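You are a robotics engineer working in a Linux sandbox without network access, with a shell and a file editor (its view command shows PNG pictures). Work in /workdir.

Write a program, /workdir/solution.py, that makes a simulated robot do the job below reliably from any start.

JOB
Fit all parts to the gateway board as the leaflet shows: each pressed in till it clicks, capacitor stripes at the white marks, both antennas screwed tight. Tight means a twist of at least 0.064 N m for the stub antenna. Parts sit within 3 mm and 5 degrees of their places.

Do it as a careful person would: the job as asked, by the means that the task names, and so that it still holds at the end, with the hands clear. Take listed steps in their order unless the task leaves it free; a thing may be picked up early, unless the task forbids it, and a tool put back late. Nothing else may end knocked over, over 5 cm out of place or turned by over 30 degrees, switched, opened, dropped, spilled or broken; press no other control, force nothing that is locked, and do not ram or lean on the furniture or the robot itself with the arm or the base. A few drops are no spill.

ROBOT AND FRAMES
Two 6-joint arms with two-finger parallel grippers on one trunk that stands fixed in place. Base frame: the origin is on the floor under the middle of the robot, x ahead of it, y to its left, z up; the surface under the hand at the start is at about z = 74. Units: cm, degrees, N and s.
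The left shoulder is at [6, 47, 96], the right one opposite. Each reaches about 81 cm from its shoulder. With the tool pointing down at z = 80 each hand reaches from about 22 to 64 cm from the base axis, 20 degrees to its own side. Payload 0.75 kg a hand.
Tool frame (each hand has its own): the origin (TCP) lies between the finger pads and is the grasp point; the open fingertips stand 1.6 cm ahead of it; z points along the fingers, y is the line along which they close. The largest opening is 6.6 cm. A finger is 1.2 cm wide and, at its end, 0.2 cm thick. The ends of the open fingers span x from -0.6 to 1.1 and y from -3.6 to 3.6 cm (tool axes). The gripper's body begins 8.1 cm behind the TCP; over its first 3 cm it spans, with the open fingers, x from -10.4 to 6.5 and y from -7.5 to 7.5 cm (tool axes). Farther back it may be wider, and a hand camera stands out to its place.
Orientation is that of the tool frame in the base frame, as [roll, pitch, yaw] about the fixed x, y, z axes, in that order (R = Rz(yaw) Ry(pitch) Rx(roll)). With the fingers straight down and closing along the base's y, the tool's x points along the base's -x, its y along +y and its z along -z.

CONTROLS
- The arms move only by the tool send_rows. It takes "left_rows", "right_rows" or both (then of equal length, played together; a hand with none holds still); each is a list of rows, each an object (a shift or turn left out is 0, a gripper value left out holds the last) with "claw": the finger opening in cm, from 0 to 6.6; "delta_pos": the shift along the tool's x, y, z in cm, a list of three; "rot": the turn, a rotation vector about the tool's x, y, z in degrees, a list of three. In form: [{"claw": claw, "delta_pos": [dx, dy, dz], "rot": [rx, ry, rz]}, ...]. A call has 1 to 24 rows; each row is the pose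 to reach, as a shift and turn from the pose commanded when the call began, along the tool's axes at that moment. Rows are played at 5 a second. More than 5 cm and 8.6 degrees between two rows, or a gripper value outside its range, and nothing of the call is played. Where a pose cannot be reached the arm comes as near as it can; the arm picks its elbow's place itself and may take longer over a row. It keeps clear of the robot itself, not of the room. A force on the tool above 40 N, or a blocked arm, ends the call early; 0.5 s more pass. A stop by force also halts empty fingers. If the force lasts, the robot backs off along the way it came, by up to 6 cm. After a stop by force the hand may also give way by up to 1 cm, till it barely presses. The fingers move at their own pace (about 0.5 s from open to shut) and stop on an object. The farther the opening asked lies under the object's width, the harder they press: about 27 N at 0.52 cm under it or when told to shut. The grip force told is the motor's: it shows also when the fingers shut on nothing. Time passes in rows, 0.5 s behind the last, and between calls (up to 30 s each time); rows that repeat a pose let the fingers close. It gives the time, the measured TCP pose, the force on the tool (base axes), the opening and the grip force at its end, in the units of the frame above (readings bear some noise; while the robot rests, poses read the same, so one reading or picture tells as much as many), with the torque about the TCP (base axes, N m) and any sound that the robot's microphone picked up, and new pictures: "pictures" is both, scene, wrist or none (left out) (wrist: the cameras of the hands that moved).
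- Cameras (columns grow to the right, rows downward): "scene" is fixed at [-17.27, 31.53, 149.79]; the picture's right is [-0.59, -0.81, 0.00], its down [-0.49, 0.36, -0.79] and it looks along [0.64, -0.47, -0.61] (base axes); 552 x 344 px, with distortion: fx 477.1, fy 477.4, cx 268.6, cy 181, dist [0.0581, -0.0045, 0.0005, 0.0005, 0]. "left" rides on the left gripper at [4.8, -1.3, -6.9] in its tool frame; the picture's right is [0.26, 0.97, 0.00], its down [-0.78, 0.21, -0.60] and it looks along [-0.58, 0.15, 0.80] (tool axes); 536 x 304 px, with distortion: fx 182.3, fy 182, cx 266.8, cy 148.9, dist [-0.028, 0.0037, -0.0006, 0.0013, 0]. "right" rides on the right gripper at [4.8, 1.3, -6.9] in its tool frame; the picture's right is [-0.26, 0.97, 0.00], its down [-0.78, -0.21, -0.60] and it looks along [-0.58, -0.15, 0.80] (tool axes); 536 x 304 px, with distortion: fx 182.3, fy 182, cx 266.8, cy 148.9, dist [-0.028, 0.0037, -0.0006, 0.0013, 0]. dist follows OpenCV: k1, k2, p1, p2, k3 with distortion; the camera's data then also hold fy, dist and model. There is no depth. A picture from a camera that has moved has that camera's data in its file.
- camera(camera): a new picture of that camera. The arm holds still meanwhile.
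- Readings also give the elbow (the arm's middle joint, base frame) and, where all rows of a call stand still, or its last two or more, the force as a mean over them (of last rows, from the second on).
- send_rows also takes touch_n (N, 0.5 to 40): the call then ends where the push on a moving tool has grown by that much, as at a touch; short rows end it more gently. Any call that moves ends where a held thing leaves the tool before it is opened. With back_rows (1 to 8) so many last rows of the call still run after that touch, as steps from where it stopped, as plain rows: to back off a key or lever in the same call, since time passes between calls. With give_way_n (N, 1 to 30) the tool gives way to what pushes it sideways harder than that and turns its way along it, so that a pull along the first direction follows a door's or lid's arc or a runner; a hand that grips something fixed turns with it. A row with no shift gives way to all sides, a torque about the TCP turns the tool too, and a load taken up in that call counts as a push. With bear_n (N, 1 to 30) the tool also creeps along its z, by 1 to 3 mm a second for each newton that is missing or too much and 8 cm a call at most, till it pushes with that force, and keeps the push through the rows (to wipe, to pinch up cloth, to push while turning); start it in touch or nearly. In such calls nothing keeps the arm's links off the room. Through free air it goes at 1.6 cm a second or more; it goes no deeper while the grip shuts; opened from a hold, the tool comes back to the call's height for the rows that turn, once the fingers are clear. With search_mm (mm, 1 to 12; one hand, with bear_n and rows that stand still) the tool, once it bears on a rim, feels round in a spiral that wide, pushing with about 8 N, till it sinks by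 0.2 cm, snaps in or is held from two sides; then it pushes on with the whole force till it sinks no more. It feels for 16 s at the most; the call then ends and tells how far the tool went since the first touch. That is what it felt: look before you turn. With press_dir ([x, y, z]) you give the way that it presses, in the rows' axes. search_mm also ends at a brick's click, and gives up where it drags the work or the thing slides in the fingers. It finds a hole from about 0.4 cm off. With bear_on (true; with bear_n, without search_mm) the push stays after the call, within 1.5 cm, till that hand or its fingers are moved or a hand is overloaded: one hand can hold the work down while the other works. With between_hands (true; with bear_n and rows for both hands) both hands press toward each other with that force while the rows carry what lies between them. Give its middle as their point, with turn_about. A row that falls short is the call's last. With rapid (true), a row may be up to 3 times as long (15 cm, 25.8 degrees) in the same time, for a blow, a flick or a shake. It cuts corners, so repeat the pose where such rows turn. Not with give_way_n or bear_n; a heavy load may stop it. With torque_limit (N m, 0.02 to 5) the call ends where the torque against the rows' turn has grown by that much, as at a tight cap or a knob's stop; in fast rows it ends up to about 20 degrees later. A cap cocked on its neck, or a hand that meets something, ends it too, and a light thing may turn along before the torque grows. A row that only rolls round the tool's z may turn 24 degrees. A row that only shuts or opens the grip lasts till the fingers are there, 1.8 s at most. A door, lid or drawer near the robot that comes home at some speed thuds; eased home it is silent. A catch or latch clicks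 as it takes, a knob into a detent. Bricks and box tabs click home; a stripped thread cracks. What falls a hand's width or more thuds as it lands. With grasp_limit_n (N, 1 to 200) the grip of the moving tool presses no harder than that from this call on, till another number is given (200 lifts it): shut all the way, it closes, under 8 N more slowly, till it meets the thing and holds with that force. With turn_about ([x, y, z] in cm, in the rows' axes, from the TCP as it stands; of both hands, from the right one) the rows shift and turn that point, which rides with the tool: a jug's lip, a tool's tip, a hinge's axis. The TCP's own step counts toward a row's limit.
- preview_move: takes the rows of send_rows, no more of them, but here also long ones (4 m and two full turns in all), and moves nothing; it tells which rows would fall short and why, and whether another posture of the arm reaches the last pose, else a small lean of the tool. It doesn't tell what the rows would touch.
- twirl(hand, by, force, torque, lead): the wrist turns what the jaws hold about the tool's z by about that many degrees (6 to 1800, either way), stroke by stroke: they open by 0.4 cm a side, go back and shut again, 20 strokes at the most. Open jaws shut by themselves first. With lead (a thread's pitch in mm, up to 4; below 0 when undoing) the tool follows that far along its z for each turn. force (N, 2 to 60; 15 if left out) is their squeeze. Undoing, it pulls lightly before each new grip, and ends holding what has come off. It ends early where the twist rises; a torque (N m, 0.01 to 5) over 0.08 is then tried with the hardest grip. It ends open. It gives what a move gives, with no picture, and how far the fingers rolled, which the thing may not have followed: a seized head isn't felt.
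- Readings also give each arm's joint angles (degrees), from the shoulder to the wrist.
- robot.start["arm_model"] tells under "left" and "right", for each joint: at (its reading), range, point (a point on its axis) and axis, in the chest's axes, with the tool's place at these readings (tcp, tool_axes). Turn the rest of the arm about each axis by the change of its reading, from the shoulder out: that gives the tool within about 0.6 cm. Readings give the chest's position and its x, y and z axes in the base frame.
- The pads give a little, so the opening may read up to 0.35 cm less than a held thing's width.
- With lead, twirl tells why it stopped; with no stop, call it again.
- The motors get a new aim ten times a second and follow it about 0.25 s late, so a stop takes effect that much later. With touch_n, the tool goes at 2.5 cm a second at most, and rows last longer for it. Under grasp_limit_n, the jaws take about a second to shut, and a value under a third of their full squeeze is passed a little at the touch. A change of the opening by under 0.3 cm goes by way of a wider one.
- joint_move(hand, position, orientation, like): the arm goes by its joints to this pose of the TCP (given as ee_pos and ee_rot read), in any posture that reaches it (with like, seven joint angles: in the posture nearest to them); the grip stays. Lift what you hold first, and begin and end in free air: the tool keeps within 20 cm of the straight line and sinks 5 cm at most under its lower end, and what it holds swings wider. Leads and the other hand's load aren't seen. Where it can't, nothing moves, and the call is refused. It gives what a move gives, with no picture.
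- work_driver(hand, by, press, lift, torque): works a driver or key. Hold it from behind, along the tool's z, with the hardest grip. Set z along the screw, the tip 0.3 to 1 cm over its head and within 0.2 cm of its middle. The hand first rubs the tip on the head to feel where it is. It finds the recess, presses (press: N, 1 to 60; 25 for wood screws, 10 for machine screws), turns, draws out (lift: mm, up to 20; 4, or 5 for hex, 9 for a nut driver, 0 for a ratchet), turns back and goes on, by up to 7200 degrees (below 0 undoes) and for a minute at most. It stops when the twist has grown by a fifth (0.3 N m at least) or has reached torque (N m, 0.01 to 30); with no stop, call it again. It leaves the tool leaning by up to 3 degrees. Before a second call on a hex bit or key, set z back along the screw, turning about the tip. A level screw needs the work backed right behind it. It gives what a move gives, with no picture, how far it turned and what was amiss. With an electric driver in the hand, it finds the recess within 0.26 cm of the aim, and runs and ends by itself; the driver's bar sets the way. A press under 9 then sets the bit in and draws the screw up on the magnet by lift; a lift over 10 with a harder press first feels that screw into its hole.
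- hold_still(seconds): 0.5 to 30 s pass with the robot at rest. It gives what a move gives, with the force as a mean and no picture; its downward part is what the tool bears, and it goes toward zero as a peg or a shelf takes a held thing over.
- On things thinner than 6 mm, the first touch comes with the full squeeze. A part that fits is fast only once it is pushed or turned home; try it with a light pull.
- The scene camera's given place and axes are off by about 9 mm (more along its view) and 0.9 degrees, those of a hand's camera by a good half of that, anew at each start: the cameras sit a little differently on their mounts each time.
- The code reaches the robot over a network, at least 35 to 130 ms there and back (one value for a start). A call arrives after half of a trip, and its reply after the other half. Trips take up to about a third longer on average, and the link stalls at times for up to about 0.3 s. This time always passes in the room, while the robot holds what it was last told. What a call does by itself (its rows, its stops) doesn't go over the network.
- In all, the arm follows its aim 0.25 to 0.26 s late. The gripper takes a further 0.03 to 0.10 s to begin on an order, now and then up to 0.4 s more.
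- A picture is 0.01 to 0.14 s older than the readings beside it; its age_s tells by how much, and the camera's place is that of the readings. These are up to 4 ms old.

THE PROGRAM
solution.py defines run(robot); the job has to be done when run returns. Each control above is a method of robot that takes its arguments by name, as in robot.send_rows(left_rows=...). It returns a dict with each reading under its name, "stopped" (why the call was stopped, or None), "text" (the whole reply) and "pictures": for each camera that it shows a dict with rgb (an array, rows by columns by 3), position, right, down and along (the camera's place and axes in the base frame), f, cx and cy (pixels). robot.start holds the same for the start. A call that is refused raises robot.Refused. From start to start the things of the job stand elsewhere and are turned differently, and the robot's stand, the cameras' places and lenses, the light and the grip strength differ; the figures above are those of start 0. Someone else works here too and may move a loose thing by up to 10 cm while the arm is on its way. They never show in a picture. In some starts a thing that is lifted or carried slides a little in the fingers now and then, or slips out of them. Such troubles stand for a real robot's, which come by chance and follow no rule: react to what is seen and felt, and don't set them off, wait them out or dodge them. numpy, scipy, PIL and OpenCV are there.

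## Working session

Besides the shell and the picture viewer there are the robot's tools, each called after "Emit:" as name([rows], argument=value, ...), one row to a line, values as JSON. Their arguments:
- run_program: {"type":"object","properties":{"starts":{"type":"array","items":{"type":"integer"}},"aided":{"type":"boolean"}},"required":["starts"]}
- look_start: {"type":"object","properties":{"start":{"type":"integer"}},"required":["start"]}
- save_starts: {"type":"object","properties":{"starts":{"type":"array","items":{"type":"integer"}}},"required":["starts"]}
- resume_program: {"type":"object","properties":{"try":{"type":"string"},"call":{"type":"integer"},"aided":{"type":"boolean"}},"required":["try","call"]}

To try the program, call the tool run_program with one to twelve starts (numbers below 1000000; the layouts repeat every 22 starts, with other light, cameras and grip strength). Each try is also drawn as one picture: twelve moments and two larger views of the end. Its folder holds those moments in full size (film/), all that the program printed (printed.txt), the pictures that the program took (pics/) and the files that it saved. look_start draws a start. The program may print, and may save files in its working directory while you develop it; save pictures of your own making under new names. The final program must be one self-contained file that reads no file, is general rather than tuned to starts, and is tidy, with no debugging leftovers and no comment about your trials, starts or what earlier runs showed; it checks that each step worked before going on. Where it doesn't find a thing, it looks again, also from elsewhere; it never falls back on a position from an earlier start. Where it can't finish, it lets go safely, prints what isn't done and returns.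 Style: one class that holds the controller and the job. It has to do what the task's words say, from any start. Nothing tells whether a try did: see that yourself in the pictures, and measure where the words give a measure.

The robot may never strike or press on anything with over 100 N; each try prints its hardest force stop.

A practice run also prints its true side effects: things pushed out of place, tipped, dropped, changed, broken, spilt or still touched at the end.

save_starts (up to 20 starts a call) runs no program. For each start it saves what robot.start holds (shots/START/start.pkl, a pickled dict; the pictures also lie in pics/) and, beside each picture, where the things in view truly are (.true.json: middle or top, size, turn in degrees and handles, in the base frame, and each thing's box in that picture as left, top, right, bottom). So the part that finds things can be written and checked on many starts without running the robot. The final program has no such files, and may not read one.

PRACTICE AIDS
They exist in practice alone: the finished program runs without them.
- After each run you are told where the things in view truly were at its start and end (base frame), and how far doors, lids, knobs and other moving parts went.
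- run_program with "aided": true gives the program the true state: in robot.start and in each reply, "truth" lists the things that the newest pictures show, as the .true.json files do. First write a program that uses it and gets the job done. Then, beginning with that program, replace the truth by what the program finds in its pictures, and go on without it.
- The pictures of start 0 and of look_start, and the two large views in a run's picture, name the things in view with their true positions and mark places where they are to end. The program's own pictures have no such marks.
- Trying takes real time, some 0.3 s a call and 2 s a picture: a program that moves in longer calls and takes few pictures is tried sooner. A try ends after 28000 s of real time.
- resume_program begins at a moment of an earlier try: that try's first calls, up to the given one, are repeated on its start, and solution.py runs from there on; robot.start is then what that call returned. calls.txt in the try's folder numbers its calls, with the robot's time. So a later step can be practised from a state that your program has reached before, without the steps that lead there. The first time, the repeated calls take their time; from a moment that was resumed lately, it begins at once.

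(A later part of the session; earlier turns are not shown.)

```bash
cd /workdir; cat src/m_motion.py src/n_calibrate.py
```

```text
# ---------------------------------------------------------------- the controller and the job

class GatewayAssembler:
    """Drives both arms, keeps a calibrated picture of the bench and fits the parts one by one."""

    def __init__(self, robot):
        self.robot = robot
        self.rng = np.random.default_rng(0)
        self.arms = {hand: Record(command=None, in_step=False, claw=OPEN, offsets=np.zeros(6), base=np.eye(4),
                                  mount=MOUNT[hand], mount_fits=[], board_fits=[], lag_data=[], lag=LAG_PRIOR.copy(),
                                  masks={}, held=None, mat_colours=[])
                     for hand in HANDS}
        self.station = self.leaflet = None
        self.parts, self.sounds, self.vacated, self.setbacks = [], [], [], []
        self.calibration = np.zeros(36)
        self.take(robot.start)
        for arm in self.arms.values():
            arm.command = arm.reading

    # ------------------------------------------------------------ readings and motion

    def take(self, reply):
        """Notes the readings of a reply."""
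        self.reply = reply
        heard = " ".join(line for line in reply.get("text", "").splitlines() if line.startswith("heard"))
        self.sounds += re.findall("snap|pop|thud|crack", heard)
        for hand, arm in self.arms.items():
            axes = Rotation.from_euler("xyz", reply[hand + "_ee_rot"], degrees=True).as_matrix()
            arm.reading = pose(reply[hand + "_ee_pos"], axes)
            coarse = np.delete(reply[hand + "_joint angles"], 2) * JOINT_SIGN[hand] - JOINT_ZERO
            exact = joints_near(hand, arm.reading, coarse)
            arm.q = exact if np.abs(exact - coarse).max() < 1.5 else coarse
            arm.width = reply[hand + "_grip_width"]
            arm.force = np.array(reply.get(hand + "_mean force") or reply[hand + "_wrist_force"], float)
        return reply

    def moved(self, hand, reply, command):
        """Notes the outcome of a move; one that was stopped or that lost the held part is trouble."""
        arm = self.arms[hand]
        self.take(reply)
        arm.command = command
        if reply["stopped"]:
            arm.command, arm.in_step = forward(hand, self.aim_for(hand, arm.q, 0)), False
        if arm.held and arm.width < max(arm.held.gripped - 0.45, arm.held.gripped / 2):
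            self.place_of(arm.held)
            self.forget(arm.held)
            arm.held = None
            raise Trouble("the %s hand lost its part" % hand)
        if reply["stopped"]:
            raise Trouble("the %s arm was stopped: %s" % (hand, reply["stopped"]))

    def tool_at(self, hand, q):
        arm = self.arms[hand]
        return arm.base @ forward(hand, q + arm.offsets)

    def tool(self, hand):
        """Where the tool truly is."""
        return self.tool_at(hand, self.arms[hand].q)

    def joints_for(self, hand, tool, like):
        """The joint readings at which the tool truly has this pose."""
        arm = self.arms[hand]
        return joints_near(hand, inverse(arm.base) @ tool, like + arm.offsets) - arm.offsets

    def aim_for(self, hand, q, travel):
        """The joint command that comes to rest at q after this travel, against weight and friction."""
        return q - (self.arms[hand].lag * lag_terms(q, np.clip(np.ones(6) * travel / 0.15, -1, 1))).sum(1)

    def learn_lag(self, hand, aim, travel):
        """Refits the model of how far each joint trails its command."""
        arm = self.arms[hand]
        arm.lag_data = arm.lag_data[-80:] + [(lag_terms(arm.q, np.sign(travel)), arm.q - aim, np.abs(travel) > 1)]
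        terms, lags, moved = (np.array(column) for column in zip(*arm.lag_data))
        for j in range(6):
            use = moved[:, j] & (np.abs(lags[:, j] - terms[:, j] @ LAG_PRIOR[j]) < 1.5)
            a, b = terms[use, j], lags[use, j]
            arm.lag[j] = np.linalg.solve(a.T @ a + 0.7 * np.eye(3), a.T @ b + 0.7 * LAG_PRIOR[j])

    def send(self, hand, commands, claw=None, look=False):
        """Plays commanded poses as rows, with more between where the steps are long; with look, gives the view at the end."""
        arm = self.arms[hand]
        if claw is not None:
            arm.claw = float(np.clip(claw, 0, OPEN))
        poses = [arm.command]
        for command in commands:
            start, step = poses[-1], difference(command, poses[-1])
            count = int(max(np.linalg.norm(step[:3]) / 4.8, np.linalg.norm(step[3:]) / 8.4)) + 1
            poses += [nudged(start, step * i / count) for i in range(1, count)] + [command]
        batches = np.array_split(poses[1:], (len(poses) + 22) // 24)
        for batch in batches:
            rows = [{"claw": arm.claw, "delta_pos": step[:3, 3].tolist(), "rot": turn_vector(step[:3, :3]).tolist()}
                    for step in inverse(arm.command) @ batch]
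            pictures = "wrist" if look and batch is batches[-1] else "none"
            self.moved(hand, self.robot.send_rows(**{hand + "_rows": rows}, pictures=pictures), batch[-1])
        return self.view_of(hand) if look else None

    def follow(self, hand, path, free=True, force=None, **options):
        """Moves through joint readings and eases into the last, commanding each so that the arm would rest on it."""
        arm = self.arms[hand]
        last = path[-1] - [arm.q, *path][-2]
        size = np.abs(last * JOINT_LEVERS).max()
        path = [*path[:-1], *(path[-1] - last * left / size for left in (1.4, 0.3) if size > 1.6 * left), path[-1]]
        aims, travel = [], np.zeros(6)
        for before, q in zip([arm.q, *path], path):
            travel = np.where(travel * (q - before) > 0, travel, 0) + q - before
            aims.append(self.aim_for(hand, q, travel) + (self.wind_up(hand, q, *force) if force else 0))
        view = self.send(hand, forward(hand, np.array(aims)), **options)
        if free and arm.in_step:
            self.learn_lag(hand, aims[-1], travel)
        return view

    def straight_path(self, hand, q, goal, stride):
        """Joint readings along a straight line from q to a true pose, or None if the arm cannot follow it."""
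        start = self.tool_at(hand, q)
        step = difference(goal, start)
        count = int(np.ceil(max(np.linalg.norm(step[:3]) / stride, np.linalg.norm(step[3:]) / 5.5, 0.01)))
        path = [q]
        for i in range(1, count + 1):
            path.append(self.joints_for(hand, nudged(start, step * i / count), path[-1]))
        path = np.array(path)
        if np.isnan(path).any() or np.abs(np.diff(path, axis=0)).max() > 20 or joint_room(path[1:]).min() < -5:
            return None
        return path[1:]

    def slopes(self, hand, q, inner):
        """How a frame that rides on the tool shifts and turns for a degree of each joint."""
        return difference(self.tool_at(hand, q + 0.01 * np.eye(6)) @ inner, self.tool_at(hand, q) @ inner).T * 100

    def small_change(self, hand, goal, inner, level=False):
        """The joint changes that take a frame on the tool to a goal; the wrist stands in for large joints that would barely move."""
        arm = self.arms[hand]
        change = self.joints_for(hand, goal @ inverse(inner), arm.q) - arm.q
        if np.isnan(change).any():
            raise Trouble("the %s hand cannot reach its goal" % hand)
        still = np.abs(change) < np.array([0.25, 0.1, 0.3, 0, 0, 0]) * (1 + 4 * level)
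        slopes = self.slopes(hand, arm.q, inner) * np.array([1, 1, 0.05 if level else 0.4, 0.02, 0.02, 0.02])[:, None]
        change[~still] += np.linalg.lstsq(slopes[:, ~still], slopes[:, still] @ change[still], rcond=None)[0]
        return np.where(still, 0, change)

    def creep(self, hand, goal, inner, level=False, **options):
        """A short, exact move of a frame that rides on the tool."""
        change = self.small_change(hand, goal, inner, level)
        count = int(np.linalg.norm((goal - self.tool(hand) @ inner)[:3, 3]) / 0.8) + 1
        return self.follow(hand, self.arms[hand].q + np.outer(np.arange(1, count + 1) / count, change), False, **options)

    def line_up(self, hand, goal, inner, tolerance):
        """Brings a frame that rides on the tool over its goal, at the height that it has."""
        for attempt in range(4):
            error = (goal - self.tool(hand) @ inner)[:3, 3]
            if np.linalg.norm(error[:2]) < tolerance * (1 + attempt / 2):
                break
            self.creep(hand, shifted(goal, -error[2] * EZ), inner, level=np.linalg.norm(error[:2]) < 0.35)

    def wind_up(self, hand, q, inner, force):
        """By how much each joint's command must lead for a frame on the tool to push with this force."""
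        return np.degrees(np.degrees(force @ self.slopes(hand, q, inner)[:3]) / 100 / JOINT_STIFFNESS)

    def bear(self, hand, inner, force, shifts=((0, 0, 0),)):
        """Presses with a frame that rides on the tool, while the wrist shifts it sideways from where it is."""
        arm = self.arms[hand]
        slopes, push = self.slopes(hand, arm.q, inner), self.wind_up(hand, arm.q, inner, force)
        sideways = np.linalg.pinv(slopes[:, 3:] * np.array([1, 1, 0.05, 0.02, 0.02, 0.05])[:, None])[:, :3]
        path = arm.q + np.c_[np.zeros((len(shifts), 3)), np.array(shifts) @ sideways.T]
        steps = np.diff(path, axis=0, prepend=[arm.q])
        aims = np.array([self.aim_for(hand, q, np.r_[push[:3], step[3:]]) for q, step in zip(path, steps)]) + push
        self.send(hand, forward(hand, np.r_[[(joints_near(hand, arm.command, arm.q) + aims[0]) / 2], aims]))

    def swing(self, hand, q):
        """Goes by the joints to these joint readings."""
        arm = self.arms[hand]
        travel = q - arm.q
        aim = self.aim_for(hand, q, travel)
        command = forward(hand, aim)
        angles = Rotation.from_matrix(command[:3, :3]).as_euler("xyz", degrees=True)
        like = np.insert((aim + JOINT_ZERO) * JOINT_SIGN[hand], 2, 0.0)
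        self.moved(hand, self.robot.joint_move(hand=hand, position=command[:3, 3].tolist(), orientation=angles.tolist(),
                                               like=like.tolist()), command)
        arm.in_step = True
        self.learn_lag(hand, aim, travel)

    def obstacles(self, without=None):
        """Everything that the hands must keep clear of."""
        things = [placed(PLINTH, np.eye(4)), placed(LEAFLET, self.leaflet)]
        things += [placed(body, self.station) for body in CARRIER + TRAYS + POCKETS + FIXTURES + WALLS]
        return things + [placed(body, part.place) for part in self.parts if part is not without and part.state != "held"
                         for body in part.kind.bulk]

    def hand_points(self, hand, width=None):
        """Points on a hand and on what it holds, and the room that each should keep."""
        arm = self.arms[hand]
        points, margins = hand_skin(arm.mount, arm.width if width is None else width)
        load = apply(arm.held.in_hand, skin(arm.held.kind.hull, 0.8)) if arm.held else np.zeros((0, 3))
        return np.r_[points, load], np.r_[margins, np.zeros(len(load))]

    def posture(self, hand, tools):
        """The joint readings best suited for true tool poses, and the room that they leave the joints."""
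        arm = self.arms[hand]
        both = postures(hand, inverse(arm.base) @ tools) - arm.offsets
        room = joint_room(both)
        merit = np.where(room < 0, -999, np.minimum(room, 15) - 0.1 * np.abs(np.nan_to_num(both[..., 3])))
        best = merit.argmax(-1)[..., None]
        return np.take_along_axis(both, best[..., None], -2)[..., 0, :], np.take_along_axis(room, best, -1)[..., 0]

    def rise(self, hand, q, height, stride=3.0):
        """Joint readings on the way up from q until the tool is at this height: straight, or by the shoulder."""
        tool = self.tool_at(hand, q)
        climb = height - tool[2, 3]
        if climb < 0.05:
            return np.array([q])
        path = self.straight_path(hand, q, shifted(tool, climb * way_in(tool) / way_in(tool)[2]), stride)
        if path is None:
            lever = np.linalg.norm((tool[:3, 3] - SHOULDER[hand])[:2])
            path = q - np.outer(np.linspace(0, np.degrees(climb / lever), int(climb / 3) + 2)[1:], np.eye(6)[1])
        return np.r_[[q], path]

    def find_way(self, hand, q):
        """Joint readings up from the present ones, across, and down to q, as low and direct as the obstacles allow."""
        arm = self.arms[hand]
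        points, obstacles = self.hand_points(hand), self.obstacles()
        best = (0.3, None)
        for tuck, height in itertools.product((0, 0.5, 1), (0, 8, 11, 14, 17, 20, 24, 28, 34)):
            up, down = (self.rise(hand, end, TABLE_HEIGHT + height) for end in (arm.q, q))
            corners = [up[-1], *(end[-1] + tuck * TUCKING * (PARKED - end[-1]) for end in (up, down) if tuck), down[-1]]
            across = np.concatenate([np.linspace(a, b, int(np.abs(b - a).max() / 3) + 2) for a, b in zip(corners, corners[1:])])
            tools = self.tool_at(hand, across)
            wanted = np.minimum(1 + np.minimum(*(np.abs(across - across[i]).max(1) for i in (0, -1))) / 8, 2.5)
            if clearance(tools[::4], *points, obstacles, 1.0).min() > best[0]:
                room = (clearance(tools, *points, obstacles, 2.5) / wanted).min()
                best = max(best, (room, (up[1:], corners, down[-2::-1])), key=lambda way: way[0])
                if room >= 1:
                    break
        if best[1] is None:
            raise Trouble("no free way for the %s hand" % hand)
        return best[1]

    def travel(self, hand, q, onward=(), **options):
        """Goes to joint readings, and then on along a path; after a stop, a move by the joints first settles the command."""
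        path, corners, down = (list(piece) for piece in self.find_way(hand, q))
        if not self.arms[hand].in_step:
            self.follow(hand, path or corners[:1])
            path = []
            with contextlib.suppress(self.robot.Refused):
                self.swing(hand, corners[0])
        for a, b in zip(corners, corners[1:]):
            steps = np.abs(difference(*(forward(hand, np.linspace(a, b, 21))[s] for s in (np.s_[1:], np.s_[:-1]))))
            count = 20 * max(np.linalg.norm(steps[:, :3], axis=1).max() / 4.2, np.linalg.norm(steps[:, 3:], axis=1).max() / 7.8)
            path += list(np.linspace(a, b, int(count) + 2)[1:])
        return self.follow(hand, path + down + list(onward), **options)

    def park(self, hand):
        """Takes an arm out of the other one's way."""
        if np.abs(self.arms[hand].q - PARKED).max() > 3:
            self.travel(hand, PARKED)

    def use(self, hand):
        self.park(HANDS[hand == "left"])

    def rest(self, hand, claw=None, **options):
        """Leaves the arm at ease where it is; the fingers may get another opening."""
        return self.send(hand, [forward(hand, self.aim_for(hand, self.arms[hand].q, 0))], claw, **options)

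    # ------------------------------------------------------------ pictures and calibration

    def view_of(self, hand):
        """The hand camera's picture in the last reply."""
        arm, picture = self.arms[hand], self.reply["pictures"][hand]
        view = Record(hand=hand, rgb=picture["rgb"].astype(np.float32), lens=lens_of(picture), q=arm.q.copy(),
                      width=arm.width)
        self.place_view(view)
        return view

    def place_view(self, view):
        """Gives a view its camera pose and finger mask by the present calibration."""
        arm = self.arms[view.hand]
        view.tool = self.tool_at(view.hand, view.q)
        view.camera = view.tool @ arm.mount
        key = (round(view.width, 1), len(arm.mount_fits))
        if key not in arm.masks:
            arm.masks[key] = finger_distance(view.lens, view.rgb.shape, arm.mount, key[0])
        view.finger_distance = arm.masks[key]
        view.scenery = scenery_of(view, self.station, self.leaflet)
        bench = view.rgb[::4, ::4][(view.scenery[::4, ::4] == 0) & (view.finger_distance[::4, ::4] > 5)]
        mat = bench[(bench[:, 2] > 1.15 * bench[:, 0]) & (bench[:, 1] > 1.05 * bench[:, 0])]
        if len(mat) > 500:
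            arm.mat_colours.append(np.median(mat, 0) / np.median(mat[:, 1]))
        view.gains = (MAT_COLOUR / np.median(arm.mat_colours or [MAT_COLOUR], 0)).astype(np.float32)

    def viewpoint(self, hands, target, distances, dislike, ignore=None):
        """The hand and joint readings that best show a point; dislike rates sight lines and joint readings."""
        options = []
        for hand in hands:
            arm = self.arms[hand]
            for rank, distance in enumerate(distances):
                tools = pose(target - ATTITUDES @ (arm.mount[:3, 3] + distance * SIGHT[hand]), ATTITUDES)
                q, room = self.posture(hand, tools)
                tools, q, room = tools[room > 0], q[room > 0], room[room > 0]
                cost = (dislike(tools[:, :3, :3] @ SIGHT[hand], q) + 8 * rank + 0.04 * np.abs(q - arm.q).sum(1)
                        + np.maximum(8 - room, 0))
                options += zip(cost, [hand] * len(q), q, tools)
        options.sort(key=lambda option: option[0])
        obstacles = self.obstacles()
        screens = [(o.body, o.place) for o in self.obstacles(ignore) if np.linalg.norm(
            np.clip(target, o.low, o.high) - target) < 8]
        for _, hand, q, tool in options[:250]:
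            eye = (tool @ self.arms[hand].mount)[:3, 3]
            if (clearance(tool[None], *self.hand_points(hand, OPEN), obstacles, 1.2)[0] >= 1.2
                    and nearest_entry(screens, eye, (target - eye)[None])[0] > 0.97):
                return hand, q
        raise Trouble("no hand can look there")

    def look_from(self, hand, q):
        self.use(hand)
        view = self.travel(hand, q, look=self.arms[hand].claw == OPEN)
        return view or self.rest(hand, OPEN, look=True)

    def scene_view(self):
        picture = self.robot.camera(camera="scene")["pictures"]["scene"]
        axes = np.c_[picture["right"], picture["down"], picture["along"]]
        return Record(rgb=picture["rgb"].astype(np.float32), lens=lens_of(picture),
                      camera=pose(picture["position"], axes))

    def locate_station(self):
        """Finds the board, its trays and the leaflet roughly, with the arms out of the way."""
        for hand in HANDS:
            self.swing(hand, PARKED)
        view = self.scene_view()
        self.station, value = max((find_station(view, self.rng) for _ in range(2)), key=lambda found: found[1])
        if value < 0.55:
            raise Trouble("the board is not in sight")
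        mat = apply(inverse(view.camera) @ self.station, grid((-12, 13), range(-44, 45, 4), TABLE_LEVEL))
        view.rgb *= balance(np.median(sample(view.rgb, project(view.lens, mat)), 0))
        self.leaflet = max((find_leaflet(view, self.station, self.rng) for _ in range(2)), key=lambda f: f[1])[0]

    def calibrate_arm(self, hand, targets):
        """Looks at the station in many postures of the wrist, and fits the arm's model to what it sees."""
        arm = self.arms[hand]
        tried = [np.full(6, 999.0)]

        def dislike(sights, q):
            apart = np.linalg.norm((q[:, None] - tried) * [1, 1, 1, 1, 1, 0.4], axis=2).min(1)
            return np.maximum(slant(sights) - (40 if arm.board_fits else 20), 0) - 0.5 * np.minimum(apart, 80)

        for target in targets:
            known = len(arm.board_fits)
            distances = (17, 21, 25, 30, 36) if known > 1 else (26, 31, 36)
            _, q = self.viewpoint([hand], apply(self.station, target), distances, dislike)
            tried.append(q)
            view = self.look_from(hand, q)
            if len(arm.mount_fits) < 2:
                self.learn_mount(view)
            spread = (2, 2, 1, 3, 3, 4) if known == 0 else (1, 1, 0.7, 2, 2, 2.5) if known < 3 else (0.3,) * 3 + (0.7,) * 3
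            self.learn_board(view, spread)
        if len(arm.board_fits) < 3 or not arm.mount_fits:
            raise Trouble("the %s arm could not be calibrated" % hand)

    def sweep(self, spots, distance):
        """Takes pictures from this distance until all these spots of the bench have been seen."""
        views = []
        spots = spots[np.argsort(spots[:, 1] + 0.3 * spots[:, 0])]
        while len(spots):
            near = np.linalg.norm((spots - spots[0]) * [1, 0.6, 1], axis=1) < 0.55 * distance
            spin = self.rng.uniform(0, 6, 2)

            def dislike(sights, q):
                return 0.6 * np.abs(slant(sights) - 20) + sights[:, :2] @ spin

            try:
                view = self.look_from(*self.viewpoint(HANDS, spots[near].mean(0), distance + np.array([0, 4, 8]), dislike))
            except (Trouble, self.robot.Refused):
                spots = spots[~near]
                continue
            views.append(view)
            rays = spots - view.camera[:3, 3]
            covered = shows(view, spots, 14) & (slant(unit(rays)) < 52) & (np.linalg.norm(rays, axis=1) < 1.5 * distance)
            spots = spots[~covered] if covered[near].any() else spots[~near]
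        return views

    def bench_spots(self):
        """A grid over the part of the bench where loose things can lie."""
        local = grid(np.arange(-30, 25, 3), np.arange(-57, 58, 3), TABLE_LEVEL + 1)
        spots = apply(self.station, local[(np.abs(local[:, :2]) > (8, 13)).any(1)])
        behind = apply(inverse(self.leaflet), spots)
        return spots[(spots[:, 0] > 21) & ((behind[:, 0] < -1) | (np.abs(behind[:, 1]) > 23))]

    def learn_mount(self, view):
        """Uses the fingers' outlines in a picture for the calibration."""
        arm = self.arms[view.hand]
        fit = measure_mount(view, MOUNT[view.hand], self.rng)
        if fit:
            arm.mount_fits.append(Record(camera=fit.camera, weight=weight_root(fit.information, (0.1,) * 3 + (0.2,) * 3)))
            self.calibrate()
        return fit

    def learn_board(self, view, spread):
        """Uses the board's print in a picture for the calibration; tells whether it was recognised."""
        self.place_view(view)
        back = inverse(self.station)
        fit = measure_board(view, back @ view.camera, spread, self.board_blockers(view), self.rng)
        if fit.found < 50 or fit.found < 0.6 * fit.tried:
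            return False
        self.arms[view.hand].board_fits.append(
            Record(q=view.q, camera=fit.camera, weight=weight_root(fit.information, (0.03,) * 3 + (0.08,) * 3)))
        self.calibrate()
        self.place_view(view)
        return True

    def board_blockers(self, view):
        back = inverse(self.station)
        near = [(part.kind.hull, back @ self.place_of(part)) for part in self.parts]
        return [(body, np.eye(4)) for body in FIXTURES] + [b for b in near if (np.abs(b[1][:2, 3]) < (14, 20)).all()]

    def calibrate(self):
        """Fits the station's place and each arm's joint offsets, base and camera mount to all measurements."""
        def unpack(x):
            station = nudged(self.station, np.insert(x[..., :3], [2, 2, 2], 0, axis=-1))
            return station, {hand: (p[..., :6], base_pose(hand, p[..., 6:12]), nudged(MOUNT[hand], p[..., 12:]))
                             for hand, p in zip(HANDS, (x[..., 3:21], x[..., 21:]))}

        def errors(x):
            station, arms = unpack(x)
            parts = [x[:, :3] / 30, x[:, 3:] / np.tile(CALIBRATION_SPREAD, 2)]
            for hand, (offsets, base, mount) in arms.items():
                parts += [difference(mount, fit.camera) @ fit.weight.T for fit in self.arms[hand].mount_fits]
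                parts += [difference(inverse(station) @ base @ forward(hand, fit.q + offsets) @ mount, fit.camera)
                          @ fit.weight.T for fit in self.arms[hand].board_fits]
            return np.hstack(parts)

        x, self.misfit = least_errors(errors, np.r_[np.zeros(3), self.calibration], 5)
        station, arms = unpack(x)
        self.leaflet = station @ inverse(self.station) @ self.leaflet
        self.station, self.calibration = station, x[3:]
        for hand, arm in self.arms.items():
            arm.offsets, arm.base, arm.mount = arms[hand]
```

```bash
cd /workdir; cat src/o_find.py src/p_plan.py src/q_handle.py
```

```text
    # ------------------------------------------------------------ finding the parts

    def place_of(self, part):
        """A part's pose; one in a hand goes with that hand."""
        for hand, arm in self.arms.items():
            if arm.held is part:
                part.place = self.tool(hand) @ part.in_hand
        return part.place

    def site_at(self, point, others):
        """What a part near this point can rest on."""
        def near(things, reach):
            return [thing for thing in things if (thing.normals @ point + thing.heights).max() < reach]

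        ground = near([placed(body, self.station) for body in TRAYS + CARRIER], 3.5)
        under = [body.high[2] for body in ground if np.isfinite(entry(body.body, apply(inverse(body.place), point + 9 * EZ), -EZ))]
        props = [placed(body, self.station) for body in POCKETS] + [placed(LEAFLET, self.leaflet)]
        props += [placed(part.kind.hull, part.place) for part in others]
        local = np.abs(apply(inverse(self.station), point)[:2] - (1.5, 0))
        mid_tray = local[0] < 6 and 21 < local[1] < 42
        return Record(floor=max(under, default=TABLE_HEIGHT), ground=ground,
                      may_lean=bool(near(props, 2.8) or (ground and not mid_tray)))

    def patches_at(self, views, point, others, radius=4.2):
        """The pieces round a point of the views that show it best."""
        views = sorted((view for view in views if shows(view, point, 2)),
                       key=lambda view: np.linalg.norm(view.camera[:3, 3] - point) - 12 * shows(view, point, 16))
        patches = [patch_of(view, point, radius, others, [(CARRIER[0], self.station)]) for view in views[:3]]
        return [patch for patch in patches if patch]

    def others(self, part):
        return [other for other in self.parts if other is not part]

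    def forget(self, part):
        """Notes that a part has left its place, near which it is to be sought."""
        self.parts = self.others(part)
        self.vacated.append(middle_of(part.kind, part.place) * (1, 1, 0) + (TABLE_HEIGHT + 1) * EZ)

    def is_gone(self, part, views):
        """Whether one of these views shows that a part is not where it was."""
        patches = self.patches_at(views, middle_of(part.kind, part.place), self.others(part), 3.2)
        return any(most > part.kind.area / 2 and score < -0.15 * most
                   for score, most in (fine_score(part.kind, part.place, [patch]) for patch in patches))

    def perceive(self, views):
        """Brings the list of loose parts in line with these views; gives the parts that are new."""
        for part in [part for part in self.parts if part.state == "loose"]:
            if self.is_gone(part, views):
                self.forget(part)
        found, tried = [], []
        for _ in range(3):
            blobs = sorted((blob for view in views for blob in blobs_in(view, self.parts)), key=lambda b: -b.worth)
            count = len(found)
            for blob in blobs:
                pixel = project(blob.view.lens, apply(inverse(blob.view.camera), blob.point)).astype(int)
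                if covered_by(blob.view, found[count:], 0.5)[pixel[1], pixel[0]] or any(
                        blob.colours == old.colours and np.linalg.norm(blob.point - old.point) < 1.2 for old in tried):
                    continue
                tried.append(blob)
                part = self.part_at(blob, views)
                if part:
                    self.parts.append(part)
                    found.append(part)
            if len(found) == count:
                break
        return found

    def part_at(self, blob, views):
        """The loose part that a blob shows, if any."""
        done = [part.kind for part in self.parts if part.state != "loose"]
        kinds = [kind for kind in MODELS if kind.colour in blob.colours and blob.area < 6 * kind.area
                 and sum(other is kind for other in done) < len(kind.sockets)]
        patches = self.patches_at(views, blob.point, self.parts)
        if not kinds or not patches:
            return None
        fit = recognise(kinds, blob, self.site_at(blob.point, self.parts), patches, self.rng)
        close = sum(patch.scale > 9 for patch in patches)
        if fit.score < (0.3 if close else 0.05) * fit.most or fit.most < 0.4 * fit.kind.area:
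            return None
        return Record(kind=fit.kind, place=fit.place, flat=fit.flat, match=fit.score / fit.most, state="loose",
                      examined=close > 1)

    def examine(self, part):
        """Looks at a part closely from two sides and recognises it and its neighbours anew."""
        middle, views, hands = middle_of(part.kind, part.place), [], HANDS
        telling = part.place[:3, 2] if abs(part.place[2, 2]) < 0.7 else -part.place[:3, 0]

        def dislike(sights, q):
            if not views:
                return 0.5 * np.abs(slant(sights) - 30) + 8 * sights @ telling
            apart = np.degrees(np.arccos(np.clip(sights @ unit(middle - views[0].camera[:3, 3]), -1, 1)))
            return np.maximum(slant(sights) - 45, 0) - np.minimum(apart, 50)

        while len(views) < 2:
            hand, q = self.viewpoint(hands, middle, (12.5, 14, 16, 19), dislike, part)
            views, hands = views + [self.look_from(hand, q)], [hand]
            if self.is_gone(part, views[-1:]):
                return self.perceive(views[-1:])
        self.parts = [other for other in self.others(part) if other.state != "loose" or other.examined
                      or np.linalg.norm(middle_of(other.kind, other.place) - middle) > 5]
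        return self.perceive(views)

    # ------------------------------------------------------------ planning

    def seat_of(self, kind, socket):
        return self.station @ pose(kind.seat + (*SOCKETS[socket][0], 0))

    def staging_places(self, part, rests):
        """Poses in which a part could be laid down on free mat, to be taken up anew."""
        spots = grid(np.arange(25, 46, 1.5), np.arange(-62, 46, 1.5), TABLE_HEIGHT + 0.3)
        room = np.min([(spots @ o.normals.T + o.heights).max(1) for o in self.obstacles(part)], 0)
        crowded = 6 * np.maximum(6 - room, 0) + 999 * (room < 3.2)
        chosen = {np.argmin(np.linalg.norm(spots[:, :2] - wish, axis=1) + crowded) for wish in ((30, 0), (35, -30), (36, 25))}
        spins = pose(rotation=about(EZ, np.arange(0, 360, 20)))
        return np.concatenate([pose(spots[i] - 0.3 * EZ) @ spins @ rest for rest in rests for i in chosen])

    def awkwardness(self, hand, tools):
        """How ill true tool poses suit an arm for fine work; infinite where it cannot do it."""
        q, room = self.posture(hand, tools)
        room = np.minimum(room, self.posture(hand, shifted(tools, 3 * EZ))[1])
        reach = np.linalg.norm((tools[:, :3, 3] - SHOULDER[hand])[:, :2], axis=1)
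        cants = np.degrees(np.arcsin(np.abs(tools[:, 2, 1]).clip(0, 1)))
        cost = ((slant(tools[:, :3, 2]) / 32) ** 2 + (cants / 14) ** 2 + np.maximum(12 - room, 0) ** 2 / 20
                + np.maximum(reach - 50, 0) / 8 + np.maximum(25 - np.abs(q[:, 4]), 0) / 5)
        return np.where(room > 2, cost, np.inf)

    def plan(self, part, sockets):
        """The first carry on the best route of a part into one of these sockets, or with none to a free spot."""
        kind, grasps, obstacles = part.kind, grasps_of(part.kind), self.obstacles(part)
        seats = [(socket, self.seat_of(kind, socket) @ pose(rotation=spin)) for socket in sockets for spin in kind.symmetry[:4]]
        places = np.array([part.place] + [seat for _, seat in seats] + list(self.staging_places(part, kind.rests)))
        seated = (np.arange(len(places)) > 0) & (np.arange(len(places)) <= len(seats))
        goals = seated if sockets else np.arange(len(places)) > 0
        usual = pose([grasp.places[grasp.cost.argmin()] for grasp in grasps], [grasp.axes for grasp in grasps])
        ups = places[:, 2, :3]
        leans = np.degrees(np.arccos(np.clip(-ups @ usual[:, :3, 2].T, -1, 1)))
        cants = np.degrees(np.arcsin(np.abs(ups @ usual[:, :3, 1].T).clip(0, 1)))
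        able = np.nonzero((leans < 58) & (cants < np.where(np.arange(len(places)) == 0, 50, 35)[:, None]))
        tools = places[able[0]] @ usual[able[1]]
        costs = np.full((2, *leans.shape), np.inf, np.float32)
        for i, hand in enumerate(HANDS):
            costs[i][able] = self.awkwardness(hand, tools) * (1 + 0.5 * seated[able[0]])
        for setback in self.setbacks_at(part):
            if setback.hand:
                costs[HANDS.index(setback.hand), 0, angle_of((part.place @ usual)[:, :3, :3] @ setback.axes.T) < 25] += 4
        costs[:, 0] += (0 if part.flat else 1) * leans[0] / 20
        known = {}

        def snugness(p, g):
            if (p, g) not in known:
                own = [placed(body, places[p]) for body in kind.bulk[1:]]
                known[p, g] = tip_costs(grasps[g], places[p], obstacles + own, 0.12 if seated[p] else 0.02)
            return known[p, g]

        checked = {}
        for _ in range(600):
            route = cheapest_route(costs, goals, REGRASP_TOLL)
            if route is None:
                break
            fresh = [carry for carry in route if carry not in checked]
            if not fresh:
                carry = checked[route[0]]
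                carry.socket = seats[route[0][3] - 1][0] if seated[route[0][3]] else None
                carry.more = len(route) - 1
                return carry
            for h, g, a, b in fresh:
                grasp, hand = grasps[g], HANDS[h]
                rating = grasp.cost + snugness(a, g) + snugness(b, g)
                hold = pose(grasp.places[rating.argmin()], grasp.axes)
                openings = [self.free_opening(hand, places[p] @ hold, grasp.width, obstacles) if np.isfinite(rating.min())
                            else grasp.width if np.isfinite(snugness(p, g).min()) else None for p in (a, b)]
                for p, opening in zip((a, b), openings):
                    if opening is None:
                        costs[h, p, g] = np.inf
                if None not in openings:
                    costs[h, b if a == 0 and not seated[b] else a, g] += rating.min() + 2 * (openings[0] < grasp.width + 1)
                    checked[h, g, a, b] = Record(hand=hand, hold=hold, width=grasp.width, opening=openings[0],
                                                 release=openings[1], goal=places[b])
        return None

    def free_opening(self, hand, tool, width, obstacles):
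        """The opening with which a hand can come down to this pose without touching anything, or None."""
        tools = shifted(tool, np.outer([0, 1.5], way_in(tool)))
        if self.posture(hand, tools)[1].min() > 1:
            for opening in np.minimum(width + np.array([1.4, 0.9, 0.5]), OPEN):
                if clearance(tools, *hand_skin(self.arms[hand].mount, opening), obstacles, 0.5).min() > -0.01:
                    return opening
        return None

    # ------------------------------------------------------------ handling a part

    def go_over(self, hand, tool, height, **options):
        """Travels to that much short of a true pose, coming down the last stretch straight; gives the view from there."""
        q, room = self.posture(hand, shifted(tool, height * way_in(tool)))
        if room < 0:
            raise Trouble("the %s hand cannot get there" % hand)
        down = self.rise(hand, q, self.tool_at(hand, q)[2, 3] + 1.5)[::-1]
        return self.travel(hand, down[0], down[1:], look=True, **options)

    def lift(self, hand, height, **options):
        """Draws the hand up from where it is."""
        return self.follow(hand, self.rise(hand, self.arms[hand].q, self.tool(hand)[2, 3] + max(height, 0.1), 1.2)[1:], **options)

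    def pick(self, part, carry):
        """Takes a loose part up."""
        hand, kind, arm = carry.hand, part.kind, self.arms[carry.hand]
        tool, tip = part.place @ carry.hold, pose(FINGERTIP)
        roomy = all(clearance(shifted(tool, 2.5 * way_in(tool))[None], *self.hand_points(hand, width), self.obstacles(), 0.5) >= 0.5
                    for width in np.linspace(carry.opening, OPEN, 3))
        self.use(hand)
        if arm.claw != (OPEN if roomy else carry.opening):
            self.rest(hand, OPEN if roomy else carry.opening)
        view = self.go_over(hand, tool, 2.5)
        if self.is_gone(part, [view]):
            self.perceive([view])
            raise Trouble("the %s has been moved" % kind.name)
        patches = self.patches_at([view], middle_of(kind, part.place), self.others(part), 3.2)
        if patches:
            prior = np.diag(1 / np.square([0.2, 0.2, 0.05, 0.7, 0.7, 4]))
            part.place = fit_edges(kind, part.place, patches, prior)[0]
        tool, part.examined = part.place @ carry.hold, False
        above = shifted(tool, way_in(tool)) @ tip
        self.rest(hand, carry.opening)
        self.creep(hand, above, tip)
        self.line_up(hand, above, tip, 0.08)
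        thin = part.flat and np.ptp(apply(part.place, kind.hull.vertices)[:, 2]) < 0.8
        for attempt in range(3):
            self.creep(hand, shifted(tool, -(0.2 * thin + 0.08 * attempt) * EZ) @ tip, tip)
            if (self.tool(hand) @ tip - tool @ tip)[2, 3] < 0.1:
                break
        self.line_up(hand, tool @ tip, tip, 0.09)
        before = inverse(self.tool(hand)) @ part.place
        self.rest(hand, carry.width - 1)
        if not -0.35 < arm.width - carry.width < 0.15:
            self.let_go(hand, carry.opening)
            raise Trouble("the %s is not gripped as it should be" % kind.name)
        part.state, arm.held, part.gripped, part.in_hand = "held", part, arm.width, self.centred(part, before, carry)
        self.refit_held(hand, self.lift(hand, 3.0, look=True), 0.02)

    def centred(self, part, in_hand, carry):
        """A part's pose in the hand once the fingers have squared it up."""
        closing = in_hand[:3, :3] @ carry.hold[:3, 1]
        if part.kind.cylinder:
            closing = unit(EY - in_hand[1, 2] * in_hand[:3, 2])
        middle = pose(part.kind.bulk[0].vertices.mean(0))
        squaring = np.degrees(np.cross(closing, EY))
        return nudged(in_hand @ middle, np.r_[-(in_hand @ middle)[1, 3] * EY, squaring]) @ inverse(middle)

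    def refit_held(self, hand, view, doubt):
        """Measures anew how a part sits in the hand; the new pose must explain that share more of the picture."""
        part = self.arms[hand].held
        place, axes = view.tool @ part.in_hand, np.kron(np.eye(2), view.tool[:3, :3])
        prior = axes @ np.diag(1 / np.square([0.1, 0.05, 0.1, 0.7, 1.5, 0.7])) @ axes.T
        patches = [patch_of(view, middle_of(part.kind, place), 3.2)]
        fitted = fit_edges(part.kind, place, patches, prior)[0]
        (old, most), (new, _) = (fine_score(part.kind, spot, patches) for spot in (place, fitted))
        if new > old + doubt * most:
            part.in_hand = inverse(view.tool) @ fitted
        return round(old / most, 2), round(new / most, 2), difference(fitted @ pose(part.kind.height / 2 * EZ), place @ pose(part.kind.height / 2 * EZ))

    def let_go(self, hand, opening):
        """Opens the fingers where they are and draws them up; gives the view from there."""
        self.arms[hand].held = None
        self.rest(hand, opening)
        return self.lift(hand, 3.5, look=True)

    def lay_down(self, part, carry):
        """Sets the held part down on the mat."""
        hand, kind = carry.hand, part.kind
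        self.refit_held(hand, self.go_over(hand, carry.goal @ inverse(part.in_hand), 1.2), 0.05)
        self.creep(hand, shifted(carry.goal, -0.15 * EZ), part.in_hand)
        if self.place_of(part)[2, 3] > carry.goal[2, 3] + 0.08:
            self.creep(hand, shifted(carry.goal, -0.25 * EZ), part.in_hand)
        part.place = laid(kind, self.place_of(part), TABLE_HEIGHT)
        part.state, part.flat, part.examined = "loose", True, False
        self.let_go(hand, carry.release)

    def board_shift(self, view):
        """The transform from where the board is to where the arm's model has it in the posture of this view."""
        fit = measure_board(view, inverse(self.station) @ view.camera, (0.15,) * 3 + (0.3,) * 3, self.board_blockers(view), self.rng)
        return view.camera @ inverse(fit.camera) @ inverse(self.station)

    def sight_socket(self, part, carry, view):
        """The pose of the held part's seat as the arm's model has it here, from a view of the board."""
        self.refit_held(carry.hand, view, 0.08)
        return self.board_shift(view) @ carry.goal

    def clicked(self):
        """Whether something has clicked home since the sounds were cleared, and has not come out again."""
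        return [sound for sound in self.sounds if sound in ("snap", "pop")][-1:] == ["snap"]

    def feel_in(self, part, hand, seat, depth):
        """Lowers the held part into its socket, circling on the rim if it meets that; tells whether it went in."""
        self.creep(hand, shifted(seat, (depth - 0.45) * EZ), part.in_hand)
        for radius, force in ((0, 5), (0.1, 5), (0.2, 5), (0.1, 10), (0.3, 6), (None, None)):
            offset = (self.place_of(part) - seat)[:3, 3]
            if self.clicked() or offset[2] < depth - 0.28:
                return True
            if force:
                circle = about(EZ, np.arange(0, 361, 45) if radius else []) @ (radius * EX)
                self.bear(hand, part.in_hand, -force * EZ, np.r_[circle, [[0, 0, 0]]] - offset * (1, 1, 0))
        return False

    def press_home(self, part, hand, seat):
        """Pushes a part that has entered its socket till it clicks; tells whether it did."""
        if not self.clicked():
            self.creep(hand, self.place_of(part) @ pose((seat - part.place)[2, 3] * EZ), part.in_hand)
        screwed = part.kind.name == "antenna"
        for force in (5,) if screwed else (6, 11, 16, 21, 26, 30):
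            if self.clicked():
                break
            self.bear(hand, part.in_hand, -force * EZ)
        self.rest(hand)
        return (self.place_of(part) - seat)[2, 3] < 0.3 if screwed else self.clicked()

    def insert(self, part, carry):
        """Presses the held part into its socket."""
        hand, depth = carry.hand, SOCKETS[carry.socket][2] - part.kind.seat[2]
        view = self.go_over(hand, shifted(carry.goal, depth * EZ) @ inverse(part.in_hand), 1.2)
        for _ in range(3):
            seat = self.sight_socket(part, carry, view)
            view = self.creep(hand, shifted(seat, (depth + 0.35) * EZ), part.in_hand, look=True)
            seat = self.sight_socket(part, carry, view)
            self.line_up(hand, seat, part.in_hand, 0.05)
            self.sounds.clear()
            if self.feel_in(part, hand, seat, depth) and self.press_home(part, hand, seat):
                part.state, part.place, part.socket = "seated", carry.goal, carry.socket
                self.let_go(hand, carry.release)
                return
            self.rest(hand, look=True)
            view = self.lift(hand, depth + 1.2 - (self.place_of(part) - seat)[2, 3], look=True)
        raise Trouble("the %s does not go into %s" % (part.kind.name, carry.socket))

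    def put_aside(self, hand):
        """Lays the held part down on free mat: on one of its sides if the hand can, else as it is held."""
        part, obstacles = self.arms[hand].held, self.obstacles()
        as_held = resting(part.kind.hull.vertices, np.zeros(3), self.place_of(part)[2, :3])
        for rests in (part.kind.rests, [as_held]):
            places = self.staging_places(part, rests)
            tools = places @ inverse(part.in_hand)
            for i in np.argsort(self.awkwardness(hand, tools))[:60]:
                opening = self.free_opening(hand, tools[i], part.gripped + 0.1, obstacles)
                if opening:
                    return self.lay_down(part, Record(hand=hand, goal=places[i], release=opening))
        raise Trouble("no place for the %s" % part.kind.name)
```

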